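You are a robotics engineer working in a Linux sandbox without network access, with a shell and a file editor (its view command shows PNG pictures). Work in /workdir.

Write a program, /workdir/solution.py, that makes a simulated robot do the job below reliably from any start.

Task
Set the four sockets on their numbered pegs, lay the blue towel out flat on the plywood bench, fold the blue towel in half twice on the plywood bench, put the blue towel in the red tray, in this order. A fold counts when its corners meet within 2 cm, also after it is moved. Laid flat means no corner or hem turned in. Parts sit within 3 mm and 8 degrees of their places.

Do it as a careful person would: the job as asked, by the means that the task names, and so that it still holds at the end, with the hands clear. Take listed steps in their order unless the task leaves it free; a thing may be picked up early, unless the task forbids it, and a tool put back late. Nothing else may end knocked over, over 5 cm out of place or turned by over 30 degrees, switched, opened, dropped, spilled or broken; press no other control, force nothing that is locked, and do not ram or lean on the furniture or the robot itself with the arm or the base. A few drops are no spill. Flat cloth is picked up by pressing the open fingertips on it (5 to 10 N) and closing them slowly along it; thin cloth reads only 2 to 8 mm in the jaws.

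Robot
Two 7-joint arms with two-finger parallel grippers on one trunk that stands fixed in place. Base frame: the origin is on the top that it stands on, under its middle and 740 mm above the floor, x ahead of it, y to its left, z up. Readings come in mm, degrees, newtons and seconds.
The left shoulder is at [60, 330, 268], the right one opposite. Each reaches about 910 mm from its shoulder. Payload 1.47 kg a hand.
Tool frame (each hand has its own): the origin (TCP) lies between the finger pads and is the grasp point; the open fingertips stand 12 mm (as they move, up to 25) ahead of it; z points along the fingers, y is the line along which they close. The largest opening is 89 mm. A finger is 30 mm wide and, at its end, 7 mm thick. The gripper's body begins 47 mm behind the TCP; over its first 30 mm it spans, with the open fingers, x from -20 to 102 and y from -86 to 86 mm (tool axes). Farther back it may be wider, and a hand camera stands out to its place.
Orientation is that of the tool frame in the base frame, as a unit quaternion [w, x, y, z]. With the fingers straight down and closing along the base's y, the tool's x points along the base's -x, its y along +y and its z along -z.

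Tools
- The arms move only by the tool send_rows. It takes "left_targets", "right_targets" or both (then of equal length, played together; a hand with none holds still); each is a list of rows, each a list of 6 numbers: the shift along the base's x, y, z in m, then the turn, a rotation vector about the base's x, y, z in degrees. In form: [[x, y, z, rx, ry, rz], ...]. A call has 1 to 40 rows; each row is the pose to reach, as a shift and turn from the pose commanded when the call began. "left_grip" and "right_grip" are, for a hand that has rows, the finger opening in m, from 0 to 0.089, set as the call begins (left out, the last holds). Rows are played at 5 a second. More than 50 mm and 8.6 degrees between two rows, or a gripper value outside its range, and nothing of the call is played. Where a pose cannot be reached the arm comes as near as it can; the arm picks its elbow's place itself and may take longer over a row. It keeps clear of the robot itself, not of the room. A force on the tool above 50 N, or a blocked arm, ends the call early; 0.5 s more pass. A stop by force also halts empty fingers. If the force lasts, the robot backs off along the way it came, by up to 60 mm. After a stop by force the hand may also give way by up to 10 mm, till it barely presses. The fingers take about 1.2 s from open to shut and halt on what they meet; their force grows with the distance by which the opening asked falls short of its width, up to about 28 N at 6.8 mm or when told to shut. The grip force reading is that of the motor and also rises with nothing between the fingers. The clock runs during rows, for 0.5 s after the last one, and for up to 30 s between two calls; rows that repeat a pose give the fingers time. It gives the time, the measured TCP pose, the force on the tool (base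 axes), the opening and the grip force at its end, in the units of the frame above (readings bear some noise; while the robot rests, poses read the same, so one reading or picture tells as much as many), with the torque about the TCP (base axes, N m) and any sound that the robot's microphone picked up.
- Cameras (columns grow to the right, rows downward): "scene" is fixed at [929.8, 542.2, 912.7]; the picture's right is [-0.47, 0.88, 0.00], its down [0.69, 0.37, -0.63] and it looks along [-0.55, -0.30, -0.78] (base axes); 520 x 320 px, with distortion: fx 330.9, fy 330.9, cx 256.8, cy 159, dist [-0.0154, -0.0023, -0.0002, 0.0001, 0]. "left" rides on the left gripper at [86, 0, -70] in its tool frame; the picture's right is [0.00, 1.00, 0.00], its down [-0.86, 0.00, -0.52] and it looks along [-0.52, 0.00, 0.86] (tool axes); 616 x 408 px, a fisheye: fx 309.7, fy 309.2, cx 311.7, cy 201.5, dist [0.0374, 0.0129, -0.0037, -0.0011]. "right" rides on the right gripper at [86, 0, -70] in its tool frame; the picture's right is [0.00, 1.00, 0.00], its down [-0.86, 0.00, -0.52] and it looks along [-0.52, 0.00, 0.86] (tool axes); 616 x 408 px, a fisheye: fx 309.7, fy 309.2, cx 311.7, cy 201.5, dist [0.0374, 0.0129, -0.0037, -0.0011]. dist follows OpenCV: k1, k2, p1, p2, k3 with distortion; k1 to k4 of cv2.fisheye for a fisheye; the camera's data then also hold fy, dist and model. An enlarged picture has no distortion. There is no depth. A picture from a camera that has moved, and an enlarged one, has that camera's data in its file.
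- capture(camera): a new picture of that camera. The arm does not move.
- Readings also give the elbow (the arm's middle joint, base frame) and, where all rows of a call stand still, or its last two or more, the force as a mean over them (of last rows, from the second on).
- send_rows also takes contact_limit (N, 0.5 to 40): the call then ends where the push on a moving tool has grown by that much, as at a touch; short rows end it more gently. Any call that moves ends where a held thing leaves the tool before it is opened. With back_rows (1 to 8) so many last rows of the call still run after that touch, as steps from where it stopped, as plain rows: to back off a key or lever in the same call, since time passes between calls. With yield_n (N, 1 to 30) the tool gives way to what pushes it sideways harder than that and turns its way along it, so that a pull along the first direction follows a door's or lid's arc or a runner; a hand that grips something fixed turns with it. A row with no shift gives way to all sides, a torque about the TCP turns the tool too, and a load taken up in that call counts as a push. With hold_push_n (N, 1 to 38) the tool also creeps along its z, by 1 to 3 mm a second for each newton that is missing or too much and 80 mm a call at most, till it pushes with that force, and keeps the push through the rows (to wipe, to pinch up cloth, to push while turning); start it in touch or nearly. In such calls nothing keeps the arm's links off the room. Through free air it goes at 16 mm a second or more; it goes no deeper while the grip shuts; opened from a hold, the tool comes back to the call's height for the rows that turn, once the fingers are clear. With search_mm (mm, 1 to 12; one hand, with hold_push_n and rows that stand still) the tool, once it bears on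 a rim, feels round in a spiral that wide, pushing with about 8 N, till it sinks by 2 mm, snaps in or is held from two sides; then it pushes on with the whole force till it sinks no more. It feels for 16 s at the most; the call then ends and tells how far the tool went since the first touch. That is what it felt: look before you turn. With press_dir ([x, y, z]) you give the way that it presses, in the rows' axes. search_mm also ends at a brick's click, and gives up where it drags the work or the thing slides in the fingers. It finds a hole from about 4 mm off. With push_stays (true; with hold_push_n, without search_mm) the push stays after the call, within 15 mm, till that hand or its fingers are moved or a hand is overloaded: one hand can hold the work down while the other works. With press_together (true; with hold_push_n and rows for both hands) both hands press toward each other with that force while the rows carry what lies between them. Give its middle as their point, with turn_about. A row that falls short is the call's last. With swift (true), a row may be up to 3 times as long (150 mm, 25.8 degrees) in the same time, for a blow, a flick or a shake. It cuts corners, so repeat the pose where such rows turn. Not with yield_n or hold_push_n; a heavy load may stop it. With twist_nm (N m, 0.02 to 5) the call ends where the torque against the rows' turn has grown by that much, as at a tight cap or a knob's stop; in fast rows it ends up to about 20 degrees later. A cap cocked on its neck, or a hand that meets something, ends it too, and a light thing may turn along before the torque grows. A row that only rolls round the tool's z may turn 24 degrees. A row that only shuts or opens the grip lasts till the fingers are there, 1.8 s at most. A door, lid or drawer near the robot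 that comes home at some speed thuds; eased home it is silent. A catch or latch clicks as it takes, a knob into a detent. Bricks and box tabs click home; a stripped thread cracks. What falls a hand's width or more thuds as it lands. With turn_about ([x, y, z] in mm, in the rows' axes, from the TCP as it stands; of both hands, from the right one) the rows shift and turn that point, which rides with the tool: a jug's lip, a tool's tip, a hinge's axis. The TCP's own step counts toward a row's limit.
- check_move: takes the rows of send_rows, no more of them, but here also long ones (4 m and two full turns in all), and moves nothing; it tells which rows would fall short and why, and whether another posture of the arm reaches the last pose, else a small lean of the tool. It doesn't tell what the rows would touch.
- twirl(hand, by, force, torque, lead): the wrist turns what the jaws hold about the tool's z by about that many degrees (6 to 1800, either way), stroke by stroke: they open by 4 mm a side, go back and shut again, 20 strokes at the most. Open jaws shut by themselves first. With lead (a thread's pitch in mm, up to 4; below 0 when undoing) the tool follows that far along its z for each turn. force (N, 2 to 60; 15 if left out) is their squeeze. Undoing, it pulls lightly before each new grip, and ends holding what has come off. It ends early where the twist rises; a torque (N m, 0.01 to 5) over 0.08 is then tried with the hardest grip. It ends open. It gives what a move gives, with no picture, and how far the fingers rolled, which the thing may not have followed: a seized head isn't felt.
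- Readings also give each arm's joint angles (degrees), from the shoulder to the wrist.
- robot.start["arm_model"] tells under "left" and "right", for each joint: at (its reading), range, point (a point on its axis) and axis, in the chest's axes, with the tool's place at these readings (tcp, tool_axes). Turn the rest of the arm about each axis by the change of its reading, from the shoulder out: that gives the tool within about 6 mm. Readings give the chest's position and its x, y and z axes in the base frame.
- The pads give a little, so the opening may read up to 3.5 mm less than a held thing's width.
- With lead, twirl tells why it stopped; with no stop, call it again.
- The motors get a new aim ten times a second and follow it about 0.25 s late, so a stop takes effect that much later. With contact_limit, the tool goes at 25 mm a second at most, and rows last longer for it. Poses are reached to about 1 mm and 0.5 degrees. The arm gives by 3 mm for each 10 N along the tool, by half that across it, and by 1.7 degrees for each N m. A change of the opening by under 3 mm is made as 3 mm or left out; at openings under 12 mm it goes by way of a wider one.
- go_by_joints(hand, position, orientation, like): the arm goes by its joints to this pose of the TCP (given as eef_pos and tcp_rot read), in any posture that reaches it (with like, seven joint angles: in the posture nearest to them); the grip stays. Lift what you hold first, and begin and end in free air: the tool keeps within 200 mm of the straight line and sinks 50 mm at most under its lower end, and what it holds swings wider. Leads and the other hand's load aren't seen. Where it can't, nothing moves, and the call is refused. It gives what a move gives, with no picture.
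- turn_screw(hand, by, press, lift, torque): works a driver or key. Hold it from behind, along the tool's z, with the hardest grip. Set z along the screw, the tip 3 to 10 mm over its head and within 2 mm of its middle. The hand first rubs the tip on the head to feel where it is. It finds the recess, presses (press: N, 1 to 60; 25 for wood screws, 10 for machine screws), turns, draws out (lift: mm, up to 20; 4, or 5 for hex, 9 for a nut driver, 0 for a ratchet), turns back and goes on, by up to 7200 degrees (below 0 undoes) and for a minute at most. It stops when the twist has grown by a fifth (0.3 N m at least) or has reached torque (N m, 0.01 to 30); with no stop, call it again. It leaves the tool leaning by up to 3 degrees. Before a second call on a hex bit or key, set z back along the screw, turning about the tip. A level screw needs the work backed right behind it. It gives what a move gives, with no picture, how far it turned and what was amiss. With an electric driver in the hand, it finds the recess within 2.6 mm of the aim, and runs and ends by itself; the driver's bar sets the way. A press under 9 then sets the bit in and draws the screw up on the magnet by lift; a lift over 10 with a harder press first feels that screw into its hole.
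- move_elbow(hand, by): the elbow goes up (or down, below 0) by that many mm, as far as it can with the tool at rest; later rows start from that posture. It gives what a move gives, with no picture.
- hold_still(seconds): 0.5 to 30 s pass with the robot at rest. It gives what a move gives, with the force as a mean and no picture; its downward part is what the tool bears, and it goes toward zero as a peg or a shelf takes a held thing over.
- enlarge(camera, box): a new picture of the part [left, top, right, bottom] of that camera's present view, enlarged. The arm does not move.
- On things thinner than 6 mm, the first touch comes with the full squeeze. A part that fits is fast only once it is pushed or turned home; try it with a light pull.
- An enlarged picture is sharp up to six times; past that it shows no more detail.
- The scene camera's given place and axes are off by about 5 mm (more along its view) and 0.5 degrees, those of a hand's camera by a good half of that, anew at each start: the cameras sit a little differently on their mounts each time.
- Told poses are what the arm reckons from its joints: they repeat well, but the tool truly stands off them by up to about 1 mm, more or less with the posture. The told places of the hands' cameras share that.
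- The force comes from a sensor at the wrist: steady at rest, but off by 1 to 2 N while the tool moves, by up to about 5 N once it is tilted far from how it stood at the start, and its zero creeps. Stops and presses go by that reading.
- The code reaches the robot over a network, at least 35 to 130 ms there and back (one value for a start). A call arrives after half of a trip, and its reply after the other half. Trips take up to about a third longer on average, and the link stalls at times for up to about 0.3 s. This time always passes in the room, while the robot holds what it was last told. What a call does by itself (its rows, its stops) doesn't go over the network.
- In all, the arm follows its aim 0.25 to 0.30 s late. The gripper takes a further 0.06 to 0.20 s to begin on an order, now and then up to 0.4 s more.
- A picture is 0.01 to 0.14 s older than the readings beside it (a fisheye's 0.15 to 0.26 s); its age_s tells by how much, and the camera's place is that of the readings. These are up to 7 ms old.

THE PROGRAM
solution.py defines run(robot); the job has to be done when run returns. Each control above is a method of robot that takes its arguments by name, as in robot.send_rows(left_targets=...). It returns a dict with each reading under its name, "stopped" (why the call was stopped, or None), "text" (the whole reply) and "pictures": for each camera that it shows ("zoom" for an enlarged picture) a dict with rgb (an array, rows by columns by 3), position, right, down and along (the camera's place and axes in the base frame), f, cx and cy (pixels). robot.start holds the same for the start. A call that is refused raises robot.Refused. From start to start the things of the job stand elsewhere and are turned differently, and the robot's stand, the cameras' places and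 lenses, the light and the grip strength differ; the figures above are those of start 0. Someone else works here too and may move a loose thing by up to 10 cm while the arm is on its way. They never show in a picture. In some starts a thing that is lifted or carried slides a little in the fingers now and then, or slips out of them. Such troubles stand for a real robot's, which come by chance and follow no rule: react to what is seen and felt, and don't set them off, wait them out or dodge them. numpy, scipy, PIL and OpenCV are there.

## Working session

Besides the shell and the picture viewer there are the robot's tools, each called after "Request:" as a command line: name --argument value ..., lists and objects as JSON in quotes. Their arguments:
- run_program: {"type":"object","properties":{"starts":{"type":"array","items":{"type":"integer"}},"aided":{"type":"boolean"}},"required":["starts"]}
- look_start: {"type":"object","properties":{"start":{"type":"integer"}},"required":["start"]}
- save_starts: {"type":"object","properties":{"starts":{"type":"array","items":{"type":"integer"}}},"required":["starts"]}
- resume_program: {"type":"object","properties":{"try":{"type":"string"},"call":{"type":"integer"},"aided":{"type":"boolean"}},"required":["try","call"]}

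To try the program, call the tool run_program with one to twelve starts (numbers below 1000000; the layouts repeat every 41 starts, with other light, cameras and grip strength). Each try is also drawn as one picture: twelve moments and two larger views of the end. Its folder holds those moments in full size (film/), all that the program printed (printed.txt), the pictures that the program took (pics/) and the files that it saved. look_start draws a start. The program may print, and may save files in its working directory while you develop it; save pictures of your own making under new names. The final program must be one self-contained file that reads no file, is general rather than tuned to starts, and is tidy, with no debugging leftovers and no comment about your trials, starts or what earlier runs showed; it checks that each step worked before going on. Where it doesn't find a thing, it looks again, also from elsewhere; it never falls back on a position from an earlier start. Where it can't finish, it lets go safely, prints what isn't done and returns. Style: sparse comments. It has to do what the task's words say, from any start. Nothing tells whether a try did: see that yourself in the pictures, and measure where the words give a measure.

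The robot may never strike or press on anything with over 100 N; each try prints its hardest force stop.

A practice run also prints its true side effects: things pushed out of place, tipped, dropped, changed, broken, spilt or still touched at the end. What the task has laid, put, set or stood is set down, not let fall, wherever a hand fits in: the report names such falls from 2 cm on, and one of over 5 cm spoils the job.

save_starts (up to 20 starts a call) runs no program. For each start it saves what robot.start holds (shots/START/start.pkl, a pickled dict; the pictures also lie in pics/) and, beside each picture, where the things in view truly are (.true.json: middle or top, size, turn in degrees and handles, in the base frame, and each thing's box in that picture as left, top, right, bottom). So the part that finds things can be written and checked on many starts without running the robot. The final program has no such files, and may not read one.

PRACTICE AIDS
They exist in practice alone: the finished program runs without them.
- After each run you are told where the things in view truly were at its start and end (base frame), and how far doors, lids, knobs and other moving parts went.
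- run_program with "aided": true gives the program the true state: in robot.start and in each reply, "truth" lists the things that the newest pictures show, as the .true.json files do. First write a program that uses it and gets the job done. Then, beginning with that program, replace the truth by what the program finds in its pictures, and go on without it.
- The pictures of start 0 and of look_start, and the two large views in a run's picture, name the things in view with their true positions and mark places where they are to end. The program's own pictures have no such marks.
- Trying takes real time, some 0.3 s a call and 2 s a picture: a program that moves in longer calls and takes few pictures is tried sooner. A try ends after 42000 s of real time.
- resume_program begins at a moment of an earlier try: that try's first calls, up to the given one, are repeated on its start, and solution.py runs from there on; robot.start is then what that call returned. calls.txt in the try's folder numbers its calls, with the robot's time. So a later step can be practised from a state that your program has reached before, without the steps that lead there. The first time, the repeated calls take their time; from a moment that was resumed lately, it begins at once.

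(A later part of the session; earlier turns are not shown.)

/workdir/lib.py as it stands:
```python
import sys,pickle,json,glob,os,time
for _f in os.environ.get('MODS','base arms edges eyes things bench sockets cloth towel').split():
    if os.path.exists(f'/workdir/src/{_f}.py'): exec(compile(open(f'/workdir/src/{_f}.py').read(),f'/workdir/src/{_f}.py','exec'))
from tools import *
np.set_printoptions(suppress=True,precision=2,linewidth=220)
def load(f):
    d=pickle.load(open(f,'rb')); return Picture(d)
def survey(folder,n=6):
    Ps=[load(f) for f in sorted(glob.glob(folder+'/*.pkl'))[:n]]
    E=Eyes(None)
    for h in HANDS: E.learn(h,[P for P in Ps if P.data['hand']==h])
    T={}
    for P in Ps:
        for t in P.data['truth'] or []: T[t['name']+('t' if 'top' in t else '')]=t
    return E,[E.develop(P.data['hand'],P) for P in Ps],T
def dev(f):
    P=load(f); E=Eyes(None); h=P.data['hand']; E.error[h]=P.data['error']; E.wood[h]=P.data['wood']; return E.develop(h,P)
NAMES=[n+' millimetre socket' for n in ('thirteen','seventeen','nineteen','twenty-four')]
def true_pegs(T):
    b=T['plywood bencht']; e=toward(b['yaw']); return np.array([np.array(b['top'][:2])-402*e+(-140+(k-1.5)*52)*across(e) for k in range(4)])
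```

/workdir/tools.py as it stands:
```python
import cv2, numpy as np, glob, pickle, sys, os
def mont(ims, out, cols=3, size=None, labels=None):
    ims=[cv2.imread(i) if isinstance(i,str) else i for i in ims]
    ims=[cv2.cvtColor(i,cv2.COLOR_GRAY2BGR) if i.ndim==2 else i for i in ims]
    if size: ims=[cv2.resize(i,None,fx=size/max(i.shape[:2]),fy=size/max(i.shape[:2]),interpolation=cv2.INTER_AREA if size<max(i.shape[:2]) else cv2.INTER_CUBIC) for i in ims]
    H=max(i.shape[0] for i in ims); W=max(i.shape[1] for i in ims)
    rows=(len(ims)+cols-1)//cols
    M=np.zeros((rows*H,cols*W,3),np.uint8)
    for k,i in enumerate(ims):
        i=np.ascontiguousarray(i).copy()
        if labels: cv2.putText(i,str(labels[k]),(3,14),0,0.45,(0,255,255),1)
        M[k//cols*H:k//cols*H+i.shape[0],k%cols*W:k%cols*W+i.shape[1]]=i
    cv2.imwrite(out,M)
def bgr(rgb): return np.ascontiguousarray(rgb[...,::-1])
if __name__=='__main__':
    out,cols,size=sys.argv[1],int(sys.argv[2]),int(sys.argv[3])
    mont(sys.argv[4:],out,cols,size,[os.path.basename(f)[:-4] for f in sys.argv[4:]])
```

Request:
run_program --starts '[1,2,7,12,17,21,24,30]' --aided true

```text
start 1: the program ran to its end; ended at 108 s after 91 calls; force stops 0; side effects: none; picture: runs/022_start1/film.png
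truly, at the start (base frame, mm): thirteen millimetre socket middle [214.0, 53.0, 19.0], turned 105.0 degrees; seventeen millimetre socket middle [307.0, 3.0, 19.0], turned -24.0 degrees; nineteen millimetre socket middle [269.0, -128.0, 19.0], turned 45.0 degrees; twenty-four millimetre socket middle [165.0, 97.0, 19.0], turned -89.0 degrees; blue towel middle [378.0, 228.0, 15.0], its own corners [[322.0, 214.0, 1.0], [474.0, 193.0, 1.0], [456.0, 256.0, 13.0], [237.0, 257.0, 1.0]], 25% lying open; plywood bench top [318.0, 247.0, 0.0], turned 45.0 degrees; red tray top [630.0, 457.0, 4.0], turned 27.0 degrees; red tray middle [630.0, 457.0, 15.0], turned 27.0 degrees
truly, at the end (base frame, mm): thirteen millimetre socket middle [188.0, -191.0, 31.0], turned 135.0 degrees; seventeen millimetre socket middle [151.0, -154.0, 31.0], turned -45.0 degrees; nineteen millimetre socket middle [114.0, -117.0, 31.0], turned 135.0 degrees; twenty-four millimetre socket middle [78.0, -80.0, 31.0], turned -45.0 degrees; blue towel middle [378.0, 228.0, 15.0], its own corners [[322.0, 214.0, 1.0], [474.0, 193.0, 1.0], [456.0, 256.0, 13.0], [237.0, 257.0, 1.0]], 25% lying open; plywood bench top [318.0, 247.0, 0.0], turned 45.0 degrees; red tray top [630.0, 457.0, 4.0], turned 27.0 degrees

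start 2: the program ran to its end; ended at 270 s after 210 calls; force stops 0; side effects: none; picture: runs/022_start2/film.png
truly, at the start (base frame, mm): thirteen millimetre socket middle [350.0, 121.0, 19.0], turned 144.0 degrees; seventeen millimetre socket middle [129.0, 98.0, 19.0], turned 173.0 degrees; nineteen millimetre socket middle [217.0, -82.0, 19.0], turned 142.0 degrees; twenty-four millimetre socket middle [267.0, -21.0, 19.0], turned 171.0 degrees; blue towel middle [246.0, -216.0, 15.0], its own corners [[253.0, -162.0, 1.0], [166.0, -295.0, 1.0], [230.0, -305.0, 19.0], [325.0, -88.0, 1.0]], 26% lying open; plywood bench top [300.0, -250.0, 0.0], turned -90.0 degrees; red tray top [208.0, -663.0, 4.0], turned -92.0 degrees; red tray middle [208.0, -663.0, 15.0], turned -92.0 degrees
truly, at the end (base frame, mm): thirteen millimetre socket middle [82.0, 152.0, 31.0], turned 90.0 degrees; seventeen millimetre socket middle [134.0, 152.0, 31.0], turned -180.0 degrees; nineteen millimetre socket middle [186.0, 152.0, 31.0], turned 180.0 degrees; twenty-four millimetre socket middle [238.0, 152.0, 31.0], turned 179.0 degrees; blue towel middle [246.0, -216.0, 15.0], its own corners [[253.0, -162.0, 1.0], [166.0, -295.0, 1.0], [230.0, -305.0, 19.0], [325.0, -88.0, 1.0]], 26% lying open; plywood bench top [300.0, -250.0, 0.0], turned -90.0 degrees; red tray top [208.0, -663.0, 4.0], turned -92.0 degrees; red tray middle [208.0, -663.0, 15.0], turned -92.0 degrees

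start 7: the program ran to its end; ended at 303 s after 202 calls; force stops 0; side effects: none; picture: runs/022_start7/film.png
truly, at the start (base frame, mm): thirteen millimetre socket middle [75.0, 16.0, 19.0], turned 43.0 degrees; seventeen millimetre socket middle [285.0, -185.0, 19.0], turned -86.0 degrees; nineteen millimetre socket middle [129.0, 147.0, 19.0], turned 145.0 degrees; twenty-four millimetre socket middle [236.0, -88.0, 19.0], turned -150.0 degrees; blue towel middle [381.0, 144.0, 16.0], its own corners [[342.0, 88.0, 1.0], [489.0, 168.0, 1.0], [450.0, 202.0, 24.0], [233.0, 94.0, 1.0]], 26% lying open; plywood bench top [318.0, 247.0, 0.0], turned 45.0 degrees; red tray top [602.0, 400.0, 4.0], turned 60.0 degrees; red tray middle [602.0, 400.0, 15.0], turned 60.0 degrees
truly, at the end (base frame, mm): thirteen millimetre socket middle [189.0, -191.0, 31.0], turned -135.0 degrees; seventeen millimetre socket middle [151.0, -154.0, 31.0], turned -45.0 degrees; nineteen millimetre socket middle [115.0, -117.0, 31.0], turned -135.0 degrees; twenty-four millimetre socket middle [78.0, -80.0, 31.0], turned -135.0 degrees; blue towel middle [381.0, 144.0, 16.0], its own corners [[342.0, 88.0, 1.0], [489.0, 168.0, 1.0], [450.0, 202.0, 24.0], [233.0, 94.0, 1.0]], 26% lying open; plywood bench top [318.0, 247.0, 0.0], turned 45.0 degrees; red tray top [602.0, 400.0, 4.0], turned 60.0 degrees

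start 12: the program ran to its end; ended at 128 s after 98 calls; force stops 0; side effects: none; picture: runs/022_start12/film.png
truly, at the start (base frame, mm): thirteen millimetre socket middle [83.0, 152.0, 19.0], turned -66.0 degrees; seventeen millimetre socket middle [284.0, 19.0, 19.0], turned 42.0 degrees; nineteen millimetre socket middle [172.0, -24.0, 19.0], turned 4.0 degrees; twenty-four millimetre socket middle [104.0, -234.0, 19.0], turned -85.0 degrees; blue towel middle [453.0, 164.0, 20.0], its own corners [[422.0, 130.0, 1.0], [567.0, 170.0, 1.0], [521.0, 231.0, 13.0], [301.0, 167.0, 1.0]], 26% lying open; plywood bench top [318.0, 247.0, 0.0], turned 45.0 degrees; red tray top [655.0, 463.0, 4.0], turned 50.0 degrees; red tray middle [655.0, 463.0, 15.0], turned 50.0 degrees
truly, at the end (base frame, mm): thirteen millimetre socket middle [188.0, -191.0, 31.0], turned 45.0 degrees; seventeen millimetre socket middle [152.0, -154.0, 31.0], turned 45.0 degrees; nineteen millimetre socket middle [115.0, -117.0, 31.0], turned 46.0 degrees; twenty-four millimetre socket middle [78.0, -80.0, 31.0], turned -135.0 degrees; blue towel middle [453.0, 164.0, 20.0], its own corners [[422.0, 130.0, 1.0], [567.0, 170.0, 1.0], [521.0, 231.0, 13.0], [301.0, 167.0, 1.0]], 26% lying open; plywood bench top [318.0, 247.0, 0.0], turned 45.0 degrees; red tray top [655.0, 463.0, 4.0], turned 50.0 degrees

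start 17: the program ran to its end; ended at 106 s after 89 calls; force stops 0; side effects: none; picture: runs/022_start17/film.png
truly, at the start (base frame, mm): thirteen millimetre socket middle [343.0, -196.0, 19.0], turned -128.0 degrees; seventeen millimetre socket middle [368.0, -134.0, 19.0], turned 174.0 degrees; nineteen millimetre socket middle [84.0, -220.0, 19.0], turned 65.0 degrees; twenty-four millimetre socket middle [267.0, -134.0, 19.0], turned -107.0 degrees; blue towel middle [312.0, 106.0, 16.0], its own corners [[297.0, 49.0, 1.0], [398.0, 173.0, 1.0], [345.0, 195.0, 23.0], [218.0, 18.0, 1.0]], 24% lying open; plywood bench top [150.0, 100.0, 0.0], turned 90.0 degrees; red tray top [301.0, 484.0, 4.0], turned 102.0 degrees
truly, at the end (base frame, mm): thirteen millimetre socket middle [369.0, -302.0, 31.0], turned -180.0 degrees; seventeen millimetre socket middle [316.0, -302.0, 31.0], turned 179.0 degrees; nineteen millimetre socket middle [265.0, -302.0, 31.0], turned 0.0 degrees; twenty-four millimetre socket middle [213.0, -302.0, 31.0], turned -90.0 degrees; blue towel middle [312.0, 106.0, 16.0], its own corners [[297.0, 49.0, 1.0], [398.0, 173.0, 1.0], [345.0, 195.0, 23.0], [218.0, 18.0, 1.0]], 24% lying open; plywood bench top [150.0, 100.0, 0.0], turned 90.0 degrees; red tray top [301.0, 484.0, 4.0], turned 102.0 degrees; red tray middle [301.0, 484.0, 15.0], turned 102.0 degrees

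start 21: the program ran to its end; ended at 216 s after 177 calls; force stops 0; side effects: none; picture: runs/022_start21/film.png
truly, at the start (base frame, mm): thirteen millimetre socket middle [201.0, -143.0, 19.0], turned -180.0 degrees; seventeen millimetre socket middle [111.0, -35.0, 19.0], turned -163.0 degrees; nineteen millimetre socket middle [179.0, -80.0, 19.0], turned 21.0 degrees; twenty-four millimetre socket middle [3.0, -168.0, 19.0], turned 146.0 degrees; blue towel middle [233.0, 107.0, 15.0], its own corners [[260.0, 45.0, 1.0], [274.0, 206.0, 1.0], [219.0, 193.0, 26.0], [201.0, -44.0, 1.0]], 26% lying open; plywood bench top [150.0, 100.0, 0.0], turned 90.0 degrees; red tray top [193.0, 534.0, 4.0], turned 83.0 degrees
truly, at the end (base frame, mm): thirteen millimetre socket middle [409.0, -81.0, 19.0], turned -26.0 degrees; seventeen millimetre socket middle [316.0, -302.0, 31.0], turned 179.0 degrees; nineteen millimetre socket middle [265.0, -302.0, 31.0], turned 0.0 degrees; twenty-four millimetre socket middle [212.0, -302.0, 31.0], turned 1.0 degrees; blue towel middle [233.0, 107.0, 15.0], its own corners [[260.0, 45.0, 1.0], [274.0, 206.0, 1.0], [219.0, 193.0, 26.0], [201.0, -44.0, 1.0]], 26% lying open; plywood bench top [150.0, 100.0, 0.0], turned 90.0 degrees; red tray top [193.0, 534.0, 4.0], turned 83.0 degrees; red tray middle [193.0, 534.0, 15.0], turned 83.0 degrees
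TROUBLE not on its peg: socket 13

start 24: the program ran to its end; ended at 181 s after 133 calls; force stops 0; side effects: none; picture: runs/022_start24/film.png
truly, at the start (base frame, mm): thirteen millimetre socket middle [297.0, -137.0, 19.0], turned -47.0 degrees; seventeen millimetre socket middle [376.0, -22.0, 19.0], turned -170.0 degrees; nineteen millimetre socket middle [148.0, 90.0, 19.0], turned 101.0 degrees; twenty-four millimetre socket middle [-2.0, 142.0, 19.0], turned 36.0 degrees; blue towel middle [427.0, 216.0, 15.0], its own corners [[380.0, 172.0, 1.0], [530.0, 221.0, 1.0], [495.0, 273.0, 14.0], [272.0, 167.0, 1.0]], 25% lying open; plywood bench top [318.0, 247.0, 0.0], turned 45.0 degrees; red tray top [599.0, 411.0, 4.0], turned 33.0 degrees; red tray middle [599.0, 411.0, 15.0], turned 33.0 degrees
truly, at the end (base frame, mm): thirteen millimetre socket middle [188.0, -191.0, 31.0], turned -45.0 degrees; seventeen millimetre socket middle [151.0, -154.0, 31.0], turned -135.0 degrees; nineteen millimetre socket middle [115.0, -118.0, 31.0], turned -134.0 degrees; twenty-four millimetre socket middle [78.0, -80.0, 31.0], turned 135.0 degrees; blue towel middle [427.0, 216.0, 15.0], its own corners [[380.0, 172.0, 1.0], [530.0, 221.0, 1.0], [495.0, 273.0, 14.0], [272.0, 167.0, 1.0]], 25% lying open; plywood bench top [318.0, 247.0, 0.0], turned 45.0 degrees; red tray top [599.0, 411.0, 4.0], turned 33.0 degrees

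start 30: the program ran to its end; ended at 111 s after 90 calls; force stops 0; side effects: none; picture: runs/022_start30/film.png
truly, at the start (base frame, mm): thirteen millimetre socket middle [77.0, -64.0, 19.0], turned 177.0 degrees; seventeen millimetre socket middle [326.0, -19.0, 19.0], turned 172.0 degrees; nineteen millimetre socket middle [406.0, -64.0, 19.0], turned -34.0 degrees; twenty-four millimetre socket middle [449.0, -269.0, 19.0], turned 143.0 degrees; blue towel middle [256.0, 136.0, 17.0], its own corners [[257.0, 70.0, 1.0], [326.0, 220.0, 1.0], [263.0, 226.0, 28.0], [223.0, -33.0, 1.0]], 26% lying open; plywood bench top [150.0, 100.0, 0.0], turned 90.0 degrees; red tray top [312.0, 412.0, 4.0], turned 91.0 degrees; red tray middle [312.0, 412.0, 15.0], turned 91.0 degrees
truly, at the end (base frame, mm): thirteen millimetre socket middle [369.0, -301.0, 31.0], turned -180.0 degrees; seventeen millimetre socket middle [316.0, -302.0, 31.0], turned 178.0 degrees; nineteen millimetre socket middle [265.0, -302.0, 31.0], turned -90.0 degrees; twenty-four millimetre socket middle [213.0, -302.0, 31.0], turned 180.0 degrees; blue towel middle [256.0, 136.0, 17.0], its own corners [[257.0, 70.0, 1.0], [326.0, 220.0, 1.0], [263.0, 226.0, 28.0], [223.0, -33.0, 1.0]], 26% lying open; plywood bench top [150.0, 100.0, 0.0], turned 90.0 degrees; red tray top [312.0, 412.0, 4.0], turned 91.0 degrees; red tray middle [312.0, 412.0, 15.0], turned 91.0 degrees
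```

```bash
cd /workdir; for s in 21 7 2; do echo "== $s"; grep -E "choose|find|HALT|impossible|LOW" runs/022_start$s/log.txt | sed -E 's/, generator//; s/cpu[0-9.]+//' | cut -c1-170 | awk '!/impossible/{c=0;print} /impossible/{if(c++<1)print}' | head -42; done
```

```text
== 21
[28.8 #8 ] find (1, [114.  -36.9]) -> S1([111.8 -35.1   0.3] tilt 0.1 yaw 107.1)
[28.8 #8 ] choose (S1([111.8 -35.1   0.3] tilt 0.1 yaw 107.1)) -> (right, [111.8 -35.1  36.3  47.1   0.    0. ], 24.85, 14, [ 315.9 -302.2   48.    30.2    0.     0. ])
   HALT stopped in row 1 (right hand): the force on the tool changed by as much as was asked; the commanded pose now lies on the row's line, as far along as t  {'contact_
[52.2 #11 ] find (3, [   8.3 -168.7]) -> S3([   4.  -168.7   -1.1] tilt 0.1 yaw 146.1)
   impossible {'right': '[ 212.2 -302.6   50.   -14.8  -23.2    6.2]'} row 7: the arm would meet the robot's body; short by 62.0 mm and 22.0 
[52.2 #11 ] choose (S3([   4.  -168.7   -1.1] tilt 0.1 yaw 146.1)) -> (right, [   4.  -168.7   36.9  116.1   10.5  -21.6], 34.79, 14, [ 212.2 -302.6   50.   -29.8  -20.8 
   HALT stopped in row 1 (right hand): the force on the tool changed by as much as was asked; the commanded pose now lies on the row's line, as far along as t  {'contact_
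[79.1 #14 ] find (2, [181.8 -81.7]) -> S2([179.4 -80.7  -0.7] tilt 0.0 yaw 20.5)
[79.1 #14 ] choose (S2([179.4 -80.7  -0.7] tilt 0.0 yaw 20.5)) -> (right, [179.4 -80.7  36.3  35.5  -9.8  -7. ], 27.83, 14, [ 263.3 -301.8   49.    15.3  -11.6   -3.2])
   HALT stopped in row 1 (right hand): the force on the tool changed by as much as was asked; the commanded pose now lies on the row's line, as far along as t  {'contact_
[100.7 #17 ] find (0, [ 204.  -142.9]) -> S0([ 201.5 -143.8   -0.4] tilt 0.3 yaw 91.3)
[100.7 #17 ] choose (S0([ 201.5 -143.8   -0.4] tilt 0.3 yaw 91.3)) -> (right, [ 201.5 -143.8   36.6   31.3  -10.3   -6.2], 22.86, 14, [ 368.  -302.    49.    30.2  -10.4 
   HALT stopped in row 6 (right hand): the held thing left the tool; the commanded pose is now the measured one   r t 107.7 [ 269.9 -207.7   89.1] [ 31. -10.  -6.] F [-0.
[112.8 #18 ] find (0, [ 269.9 -207.5]) -> None
[119.0 #20 ] find (0, [ 177.5 -159.8]) -> S0([ 199.6 -161.    11.5] tilt 90.9 yaw 175.5)
   impossible {'right': '[ 166.7 -159.2   48.    -3.1   59.9   -3.2]'} row 4: joint 7 at its end (1 is at the shoulder); short by 4.0 mm and 
[119.0 #20 ] choose (S0([ 199.6 -161.    11.5] tilt 90.9 yaw 175.5)) -> None
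[119.0 #20 ] choose (S0([ 199.6 -161.    11.5] tilt 90.9 yaw 175.5)) -> (right, [ 180.6 -160.8   30.5   86.9   -0.8  -15. ], 38.00, 12, [ 230.  -170.    30.5   13.3  -14.
   HALT stopped in row 1 (right hand): the force on the tool changed by as much as was asked; the commanded pose now lies on the row's line, as far along as t  {'contact_
[136.1 #21 ] find (0, [ 230.9 -170. ]) -> S0([ 233.9 -189.2   11.3] tilt 90.5 yaw -165.3)
[136.1 #21 ] choose (S0([ 233.9 -189.2   11.3] tilt 90.5 yaw -165.3)) -> None
[136.1 #21 ] choose (S0([ 233.9 -189.2   11.3] tilt 90.5 yaw -165.3)) -> (right, [ 227.7 -171.2   30.5   16.5  -14.4   -4.3], 38.00, 12, [ 260.  -170.    30.5    8.7  -14
   HALT stopped in row 1 (right hand): the force on the tool changed by as much as was asked; the commanded pose now lies on the row's line, as far along as t  {'contact_
[151.4 #22 ] find (0, [ 261.  -169.7]) -> S0([ 262.9 -188.7   11.5] tilt 89.8 yaw -170.4)
[151.4 #22 ] choose (S0([ 262.9 -188.7   11.5] tilt 89.8 yaw -170.4)) -> None
[151.4 #22 ] choose (S0([ 262.9 -188.7   11.5] tilt 89.8 yaw -170.4)) -> (right, [ 259.1 -170.1   30.6    9.2  -14.8   -2.4], 38.00, 12, [ 290.  -170.    30.5    4.8  -14
   HALT stopped in row 1 (right hand): the force on the tool changed by as much as was asked; the commanded pose now lies on the row's line, as far along as t  {'contact_
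[166.9 #23 ] find (0, [ 290.3 -170.4]) -> S0([ 286.2 -190.    11.6] tilt 90.9 yaw 6.8)
[166.9 #23 ] choose (S0([ 286.2 -190.    11.6] tilt 90.9 yaw 6.8)) -> None
[166.9 #23 ] choose (S0([ 286.2 -190.    11.6] tilt 90.9 yaw 6.8)) -> (right, [ 283.6 -171.2   30.5    5.4  -14.9   -1.4], 38.00, 12, [ 320.  -170.    30.5    1.6  -15.  
   HALT stopped in row 1 (right hand): the force on the tool changed by as much as was asked; the commanded pose now lies on the row's line, as far along as t  {'contact_
[183.0 #24 ] find (0, [ 321.5 -169.5]) -> S0([ 321.8 -188.4   11.4] tilt 89.6 yaw 1.2)
[183.0 #24 ] choose (S0([ 321.8 -188.4   11.4] tilt 89.6 yaw 1.2)) -> (right, [ 320.8 -155.4   31.4   91.8    0.9  -30. ], 22.86, 14, [ 366.  -124.    33.    45.    42.4 
   HALT stopped in row 12 (right hand): the held thing left the tool; the commanded pose is now the measured one   r t 193.8 [ 348.2 -136.    56.7] [63. 27. 15.] F [ 0.1 
[199.9 #25 ] find (0, [ 358.2 -131.6]) -> S0([ 354.3 -157.6   11.4] tilt 90.2 yaw -10.8)
   impossible {'right': '[ 335.9 -154.1   33.    45.    42.4   42.4]'} row 10: the arm would meet the robot's body; short by 8.0 mm and 19.0 
[199.9 #25 ] choose (S0([ 354.3 -157.6   11.4] tilt 90.2 yaw -10.8)) -> (right, [ 360.7 -125.3   31.3   78.7   -5.9  -29.4], 22.86, 14, [395.9 -94.1  33.   45.   42.4  42
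   HALT stopped in row 1 (right hand): the force on the tool changed by as much as was asked; the commanded pose now lies on the row's line, as far along as t  {'contact_
== 7
[41.8 #8 ] find (2, [134.  152.8]) -> S2([129.3 147.3  -1.2] tilt 0.4 yaw -35.2)
[41.8 #8 ] choose (S2([129.3 147.3  -1.2] tilt 0.4 yaw -35.2)) -> (left, [129.3 147.3  36.8 -50.2 -15.4  18.4], 27.83, 14, [ 115.  -118.2   50.    29.9  -20.8  -12. ])
[72.6 #11 ] find (0, [78.4 17.6]) -> S0([75.  15.2  0. ] tilt 0.2 yaw 43.0)
[72.6 #11 ] choose (S0([75.  15.2  0. ] tilt 0.2 yaw 43.0)) -> (right, [ 75.   15.2  37.   13.  -11.7  -2.7], 22.86, 14, [ 188.2 -191.5   49.    14.7  -11.6   -3. ])
   HALT stopped in row 1 (right hand): the force on the tool changed by as much as was asked; the commanded pose now lies on the row's line, as far along as t  {'contact_
   HALT stopped in row 3 (right hand): it sank and bears again, or is held from two sides; the commanded pose is now the measured one  {'hold_push_n': 14, 'search_mm': 4,
   HALT stopped in row 1 (right hand): the force on the tool changed by as much as was asked; the commanded pose now lies on the row's line, as far along as t  {'contact_
   HALT stopped in row 3 (right hand): it sank and bears again, or is held from two sides; the commanded pose is now the measured one  {'hold_push_n': 14, 'search_mm': 4,
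   HALT stopped in row 1 (right hand): the force on the tool changed by as much as was asked; the commanded pose now lies on the row's line, as far along as t  {'contact_
   HALT stopped in row 3 (right hand): it sank and bears again, or is held from two sides; the commanded pose is now the measured one  {'hold_push_n': 14, 'search_mm': 4,
   HALT stopped in row 1 (right hand): the force on the tool changed by as much as was asked; the commanded pose now lies on the row's line, as far along as t  {'contact_
[130.1 #15 ] find (1, [ 286.7 -180.3]) -> S1([ 285.3 -185.5    0.4] tilt 0.3 yaw 3.3)
[130.1 #15 ] choose (S1([ 285.3 -185.5    0.4] tilt 0.3 yaw 3.3)) -> (right, [ 285.3 -185.5   37.4   33.3  -10.    -6.6], 24.85, 14, [ 151.1 -154.4   49.    74.9   -3.1  
   HALT stopped in row 1 (right hand): the force on the tool changed by as much as was asked; the commanded pose now lies on the row's line, as far along as t  {'contact_
[148.9 #18 ] find (3, [239.7 -85.5]) -> S3([236.  -89.   -0.8] tilt 0.0 yaw 29.1)
[148.9 #18 ] choose (S3([236.  -89.   -0.8] tilt 0.0 yaw 29.1)) -> (right, [236.  -89.   35.2  74.1   0.    0. ], 34.79, 14, [ 78.1 -80.9  48.   89.8   0.    0. ])
   HALT stopped in row 1 (right hand): the force on the tool changed by as much as was asked; the commanded pose now lies on the row's line, as far along as t  {'contact_
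[169.5 #21 ] find (0, [75.4 15.5]) -> S0([73.8 14.6 -0.1] tilt 0.2 yaw 45.6)
   impossible {'right': '[ 73.8  14.6  57.9  15.6 -23.1  -6.4]'} row 2: the arm would meet the robot's body; short by 28.0 mm and 0.0 d
[169.5 #21 ] choose (S0([73.8 14.6 -0.1] tilt 0.2 yaw 45.6)) -> (right, [ 73.8  14.6  36.9  15.6 -11.6  -3.2], 22.86, 14, [ 188.1 -191.6   49.    14.8  -11.6   -3.1])
   HALT stopped in row 6 (right hand): the held thing left the tool; the commanded pose is now the measured one   r t 176.5 [104.  -19.1 153.9] [ 15. -12.  -3.] F [ 0.4 -
[181.9 #22 ] find (0, [104.  -18.9]) -> None
[205.6 #28 ] find (0, [ 43.2 145.4]) -> S0([ 47.7 150.9  10.7] tilt 89.8 yaw -170.2)
[205.6 #28 ] choose (S0([ 47.7 150.9  10.7] tilt 89.8 yaw -170.2)) -> None
[205.6 #28 ] choose (S0([ 47.7 150.9  10.7] tilt 89.8 yaw -170.2)) -> (left, [ 50.9 133.   30.5 -79.8  -2.7  14.8], 22.86, 12, [140.   70.   30.5 -72.9  -4.4  14.3])
   HALT stopped in row 1 (left hand): the force on the tool changed by as much as was asked; the commanded pose now lies on the row's line, as far along as th  {'contact_
[229.3 #29 ] find (0, [140.4  69.2]) -> S0([134.6  86.1  11.6] tilt 91.4 yaw 15.3)
[229.3 #29 ] choose (S0([134.6  86.1  11.6] tilt 91.4 yaw 15.3)) -> (right, [144.   54.4  28.  106.4 -16.9  57.6], 22.86, 14, [186.9 -20.   33.    0.  -30.   -0. ])
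   HALT stopped in row 7 (right hand): the held thing left the tool; the commanded pose is now the measured one   r t 238.3 [156.   33.2  53.4] [ 76. -20.  41.] F [ 0.5 -
[244.0 #30 ] find (0, [146.7  40.6]) -> S0([107.1  65.3  11.5] tilt 91.0 yaw 6.3)
[246.9 #31 ] find (0, [110.2  46.5]) -> S0([107.2  65.4  11.6] tilt 91.3 yaw 5.9)
[253.2 #31 ] choose (S0([107.2  65.4  11.6] tilt 91.3 yaw 5.9)) -> (left, [112.9  32.9  31.3 -80.   -5.2  29.5], 22.86, 14, [155.8  24.2  33.  -45.   42.4 -42.4])
   HALT stopped in row 1 (left hand): the force on the tool changed by as much as was asked; the commanded pose now lies on the row's line, as far along as th  {'contact_
[285.8 #32 ] find (0, [169.3   9.4]) -> S0([171.2   9.    0.1] tilt 0.2 yaw 26.2)
[285.8 #32 ] choose (S0([171.2   9.    0.1] tilt 0.2 yaw 26.2)) -> (right, [171.2   9.   37.1  26.2 -10.8  -5.3], 22.86, 14, [ 188.1 -191.6   49.    44.8   -8.5   -8.5])
   HALT stopped in row 1 (right hand): the force on the tool changed by as much as was asked; the commanded pose now lies on the row's line, as far along as t  {'contact_
== 2
[33.9 #8 ] find (2, [218.1 -82.8]) -> S2([215.9 -82.6  -0.8] tilt 0.3 yaw -37.3)
[33.9 #8 ] choose (S2([215.9 -82.6  -0.8] tilt 0.3 yaw -37.3)) -> (left, [215.9 -82.6  36.2 -52.3  -7.3   9.5], 27.83, 14, [185.6 151.6  49.  -15.2 -11.6   3.1])
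   HALT stopped in row 1 (left hand): the force on the tool changed by as much as was asked; the commanded pose now lies on the row's line, as far along as th  {'contact_
[54.7 #11 ] find (3, [269.  -23.5]) -> S3([266.4 -21.7  -1.2] tilt 0.1 yaw -99.0)
[54.7 #11 ] choose (S3([266.4 -21.7  -1.2] tilt 0.1 yaw -99.0)) -> (left, [266.4 -21.7  34.8 -39.    0.   -0. ], 34.79, 14, [237.9 151.4  48.  -30.2   0.   -0. ])
   HALT stopped in row 8 (left hand): the held thing left the tool; the commanded pose is now the measured one   l t 62.4 [237.9 151.1  87.8] [-30.   0.  -0.] F [-0.2  0.
[69.5 #13 ] find (0, [351.2 119.7]) -> S0([350.3 120.4   0.2] tilt 0.5 yaw -37.1)
[69.5 #13 ] choose (S0([350.3 120.4   0.2] tilt 0.5 yaw -37.1)) -> (left, [350.3 120.4  38.2 -37.1 -19.1  14.5], 22.86, 14, [ 81.9 152.   50.  -90.2   0.1  24. ])
   HALT stopped in row 1 (left hand): the force on the tool changed by as much as was asked; the commanded pose now lies on the row's line, as far along as th  {'contact_
[89.8 #16 ] find (1, [130.8 102.1]) -> S1([127.8  98.    0.2] tilt 0.4 yaw -98.1)
[89.8 #16 ] choose (S1([127.8  98.    0.2] tilt 0.4 yaw -98.1)) -> (left, [127.8  98.   37.2 -83.1  -1.4  11.9], 24.85, 14, [133.2 151.7  49.  -75.2  -3.1  11.6])
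   HALT stopped in row 4 (left hand): the held thing left the tool; the commanded pose is now the measured one   l t 96.2 [132.2 150.9  88.9] [-75.  -3.  11.] F [0.4 0.3 
[103.5 #18 ] find (3, [238. 151.]) -> None
[111.7 #20 ] find (3, [665.9 319. ]) -> None
[116.8 #21 ] find (3, [258.2  60.4]) -> S3([261.3  74.2  17.3] tilt 91.0 yaw 33.4)
[116.8 #21 ] choose (S3([261.3  74.2  17.3] tilt 91.0 yaw 33.4)) -> (left, [280.2  47.1  31.3 -55.1 -17.2  24.6], 34.79, 14, [369.9  -9.9  33.  -45.   42.4 -42.4])
   HALT stopped in row 1 (left hand): the force on the tool changed by as much as was asked; the commanded pose now lies on the row's line, as far along as th  {'contact_
[137.3 #22 ] find (1, [132.3 150.7]) -> None
[160.8 #28 ] find (1, [143.7  41.7]) -> S1([152.   43.3  12.6] tilt 91.4 yaw 118.3)
[163.7 #29 ] find (1, [163.7  58.3]) -> S1([152.1  43.1  12.4] tilt 90.7 yaw 126.9)
[169.7 #29 ] choose (S1([152.1  43.1  12.4] tilt 90.7 yaw 126.9)) -> (right, [172.5  69.   31.3  51.9 -18.5 -23.6], 24.85, 14, [246.5  26.5  33.   45.   42.4  42.4])
   HALT stopped in row 10 (right hand): the held thing left the tool; the commanded pose is now the measured one   r t 181.2 [225.8  37.7  55.6] [47. 26. 24.] F [-0.4  0.
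[187.4 #30 ] find (3, [380.8 -20.1]) -> S3([380.3 -20.   -0.5] tilt 0.1 yaw 12.0)
[187.4 #30 ] choose (S3([380.3 -20.   -0.5] tilt 0.1 yaw 12.0)) -> (right, [380.3 -20.   35.5  42.    0.    0. ], 34.79, 14, [237.2 151.3  48.   29.8   0.    0. ])
[215.5 #33 ] find (1, [234.3  45.5]) -> S1([185.6  65.6  12.4] tilt 90.4 yaw -41.7)
[218.4 #34 ] find (1, [198.6  79.5]) -> S1([185.6  65.9  12.4] tilt 90.5 yaw -41.3)
[218.4 #34 ] choose (S1([185.6  65.9  12.4] tilt 90.5 yaw -41.3)) -> None
[218.4 #34 ] choose (S1([185.6  65.9  12.4] tilt 90.5 yaw -41.3)) -> (left, [198.   80.3  30.5 -43.  -11.   10.2], 38.00, 12, [230.   40.   30.5 -89.6  -0.1  15. ])
   HALT stopped in row 1 (left hand): the force on the tool changed by as much as was asked; the commanded pose now lies on the row's line, as far along as th  {'contact_
[234.9 #35 ] find (1, [229.   39.6]) -> S1([209.8  34.9  12.7] tilt 91.2 yaw -87.0)
[234.9 #35 ] choose (S1([209.8  34.9  12.7] tilt 91.2 yaw -87.0)) -> (left, [242.8  35.4  31.3   0.9 -30.   -0.5], 24.85, 14, [301.  40.  33.  -0.  60.  -0.])
   HALT stopped in row 1 (left hand): the force on the tool changed by as much as was asked; the commanded pose now lies on the row's line, as far along as th  {'contact_
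[253.9 #36 ] find (1, [320.8  40.5]) -> S1([319.8  39.2   0.4] tilt 0.3 yaw -57.4)
[253.9 #36 ] choose (S1([319.8  39.2   0.4] tilt 0.3 yaw -57.4)) -> (left, [319.8  39.2  37.4 -57.4  -6.5  10.1], 24.85, 14, [133.1 151.9  49.  -89.9  -0.   12. ])
   HALT stopped in row 1 (left hand): the force on the tool changed by as much as was asked; the commanded pose now lies on the row's line, as far along as th  {'contact_
```

```bash
cd /workdir && awk '/#11 .*choose/,/#15 .*find/' runs/022_start7/log.txt | sed -E 's/stopped in row [0-9]+ \(right hand\): (.{20})[^{]*/\1/; s/cpu[0-9.]+//' | cut -c1-230 | head -24; cat > t_x.py <<'E'
from lib import *
ims=[]
for n in (12,13,14):
    f=glob.glob(f'runs/022_start7/{n:03d}_*.pkl')[0]; P=load(f); ims.append(P.rgb[...,::-1].copy())
    print([ (t['centre'],t['yaw'],t['tilt']) for t in P.data['truth'] if 'thirteen' in t['name']], P.data['tcp'])
mont(ims,'tmp/m.png',3,500,None)
E
python3 t_x.py
```

```text
[72.6 #11 ] choose (S0([75.  15.2  0. ] tilt 0.2 yaw 43.0), generator) -> (right, [ 75.   15.2  37.   13.  -11.7  -2.7], 22.86, 14, [ 188.2 -191.5   49.    14.7  -11.6   -3. ])
    {'right': 36.861999999999995}  r t 74.8 [75.3 15.8 67. ] [ 13. -12.  -3.] F [ 0.2 -0.5  0.2] w 36.9 0.1 q [ 18  -6  65 149  26  41  49] ez 562.1
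     {'contact_limit': 8} r t 76.6 [75.8 15.7 37.2] [ 13. -12.  -3.] F [ 0.4 -0.7  0.4] w 36.9 0.0 q [ 15   7  66 151   9  32  61] ez 555.9
    {'right': 0}  r t 78.9 [74.4 16.  37.2] [ 13. -12.  -3.] F [ 0.6 -0.5 -0.1] w 22.8 24.9 q [ 15   7  66 151   9  31  61] ez 557.0
[83.8 #12 ] held (S0([ 188.2 -191.5   52. ] tilt 0.2 yaw 44.7), right, P) -> S0([ 186.5 -191.3   51.8] tilt 0.7 yaw 21.7)
[83.8 #12 ] refined  -> (Rail([ 132.9 -135.9] 134.9 0.3), 5)
   HALT the force on the too{'contact_limit': 12} r t 87.1 [ 188.4 -190.6   61.5] [38. -9. -7.] F [-0.1 -0.7  0.5] w 22.8 25.2 q [ 23 -33  29 173  22  51  -8] ez 538.0
   HALT it sank and bears ag{'hold_push_n': 14, 'search_mm': 4, 'press_dir': [0, 0, -1]} r t 93.8 [ 189.1 -191.6   61.2] [ 37. -10.  -5.] F [ 0.3 -0.5  0.9] w 22.8 24.3 q [ 23 -33  27 173  23  51  -9] ez 538.9
[96.5 #13 ] held (S0([ 186.5 -191.3   51.8] tilt 0.7 yaw 21.7), right, P) -> S0([ 186.6 -191.7   51.7] tilt 1.6 yaw 22.2)
[96.5 #13 ] refined  -> (Rail([ 132.7 -135.8] 135.0 0.4), 5)
   HALT the force on the too{'contact_limit': 12} r t 99.9 [ 188.2 -190.5   61.2] [37. -8. -7.] F [ 0.4 -0.3  0.3] w 22.8 25.2 q [ 24 -34  28 174  22  50  -7] ez 535.9
   HALT it sank and bears ag{'hold_push_n': 14, 'search_mm': 4, 'press_dir': [0, 0, -1]} r t 104.6 [ 188.8 -191.3   61. ] [37. -9. -6.] F [ 0.3 -0.6  0.4] w 22.8 24.9 q [ 24 -34  27 174  22  50  -8] ez 538.0
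[107.5 #14 ] held (S0([ 186.6 -191.7   51.7] tilt 1.6 yaw 22.2), right, P) -> S0([ 186.3 -192.2   51.8] tilt 2.3 yaw 21.8)
[107.5 #14 ] refined  -> (Rail([ 132.7 -136. ] 134.9 0.3), 5)
   HALT the force on the too{'contact_limit': 12} r t 110.9 [ 188.  -190.5   61. ] [38. -8. -6.] F [1.  0.5 0.8] w 22.8 25.2 q [ 25 -35  27 175  22  49  -7] ez 535.0
   HALT it sank and bears ag{'hold_push_n': 14, 'search_mm': 4, 'press_dir': [0, 0, -1]} r t 116.5 [ 190.3 -191.    59.8] [37. -9. -5.] F [ 0.3 -0.2  1.4] w 22.8 24.7 q [ 25 -34  25 174  22  49  -9] ez 538.0
   HALT the force on the too{'contact_limit': 3} r t 123.8 [75.3 15.4 37.5] [ 13. -11.  -3.] F [ 0.1 -0.3 -0.1] w 22.8 24.9 q [ 16   6  65 151  11  31  60] ez 556.9
    {'right': 30.862}  r t 125.1 [75.3 15.5 37.6] [ 13. -11.  -3.] F [ 0.  -0.4  0.2] w 30.8 0.0 q [ 16   6  65 151  11  31  60] ez 556.9
    {'right': 39.0}  r t 129.0 [ 286.6 -180.5  115.2] [33.  0.  0.] F [ 0.2 -0.2  0. ] w 38.8 0.0 q [ 16 -32  20 164  14  47 -10] ez 543.2
[129.0 #14 ] look_from ([ 286.7 -180.3], 115, [ 151.1 -154.4], 39.00) -> right
[130.1 #15 ] find (1, [ 286.7 -180.3]) -> S1([ 285.3 -185.5    0.4] tilt 0.3 yaw 3.3)
[([187.0, -191.0, 71.0], 45.0, 0)] [ 188.  -190.6   89.3]
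[([188.0, -192.0, 71.0], 45.0, 1)] [ 188.7 -191.2   89.1]
[([188.0, -192.0, 71.0], 45.0, 2)] [ 188.4 -191.4   88.9]
```

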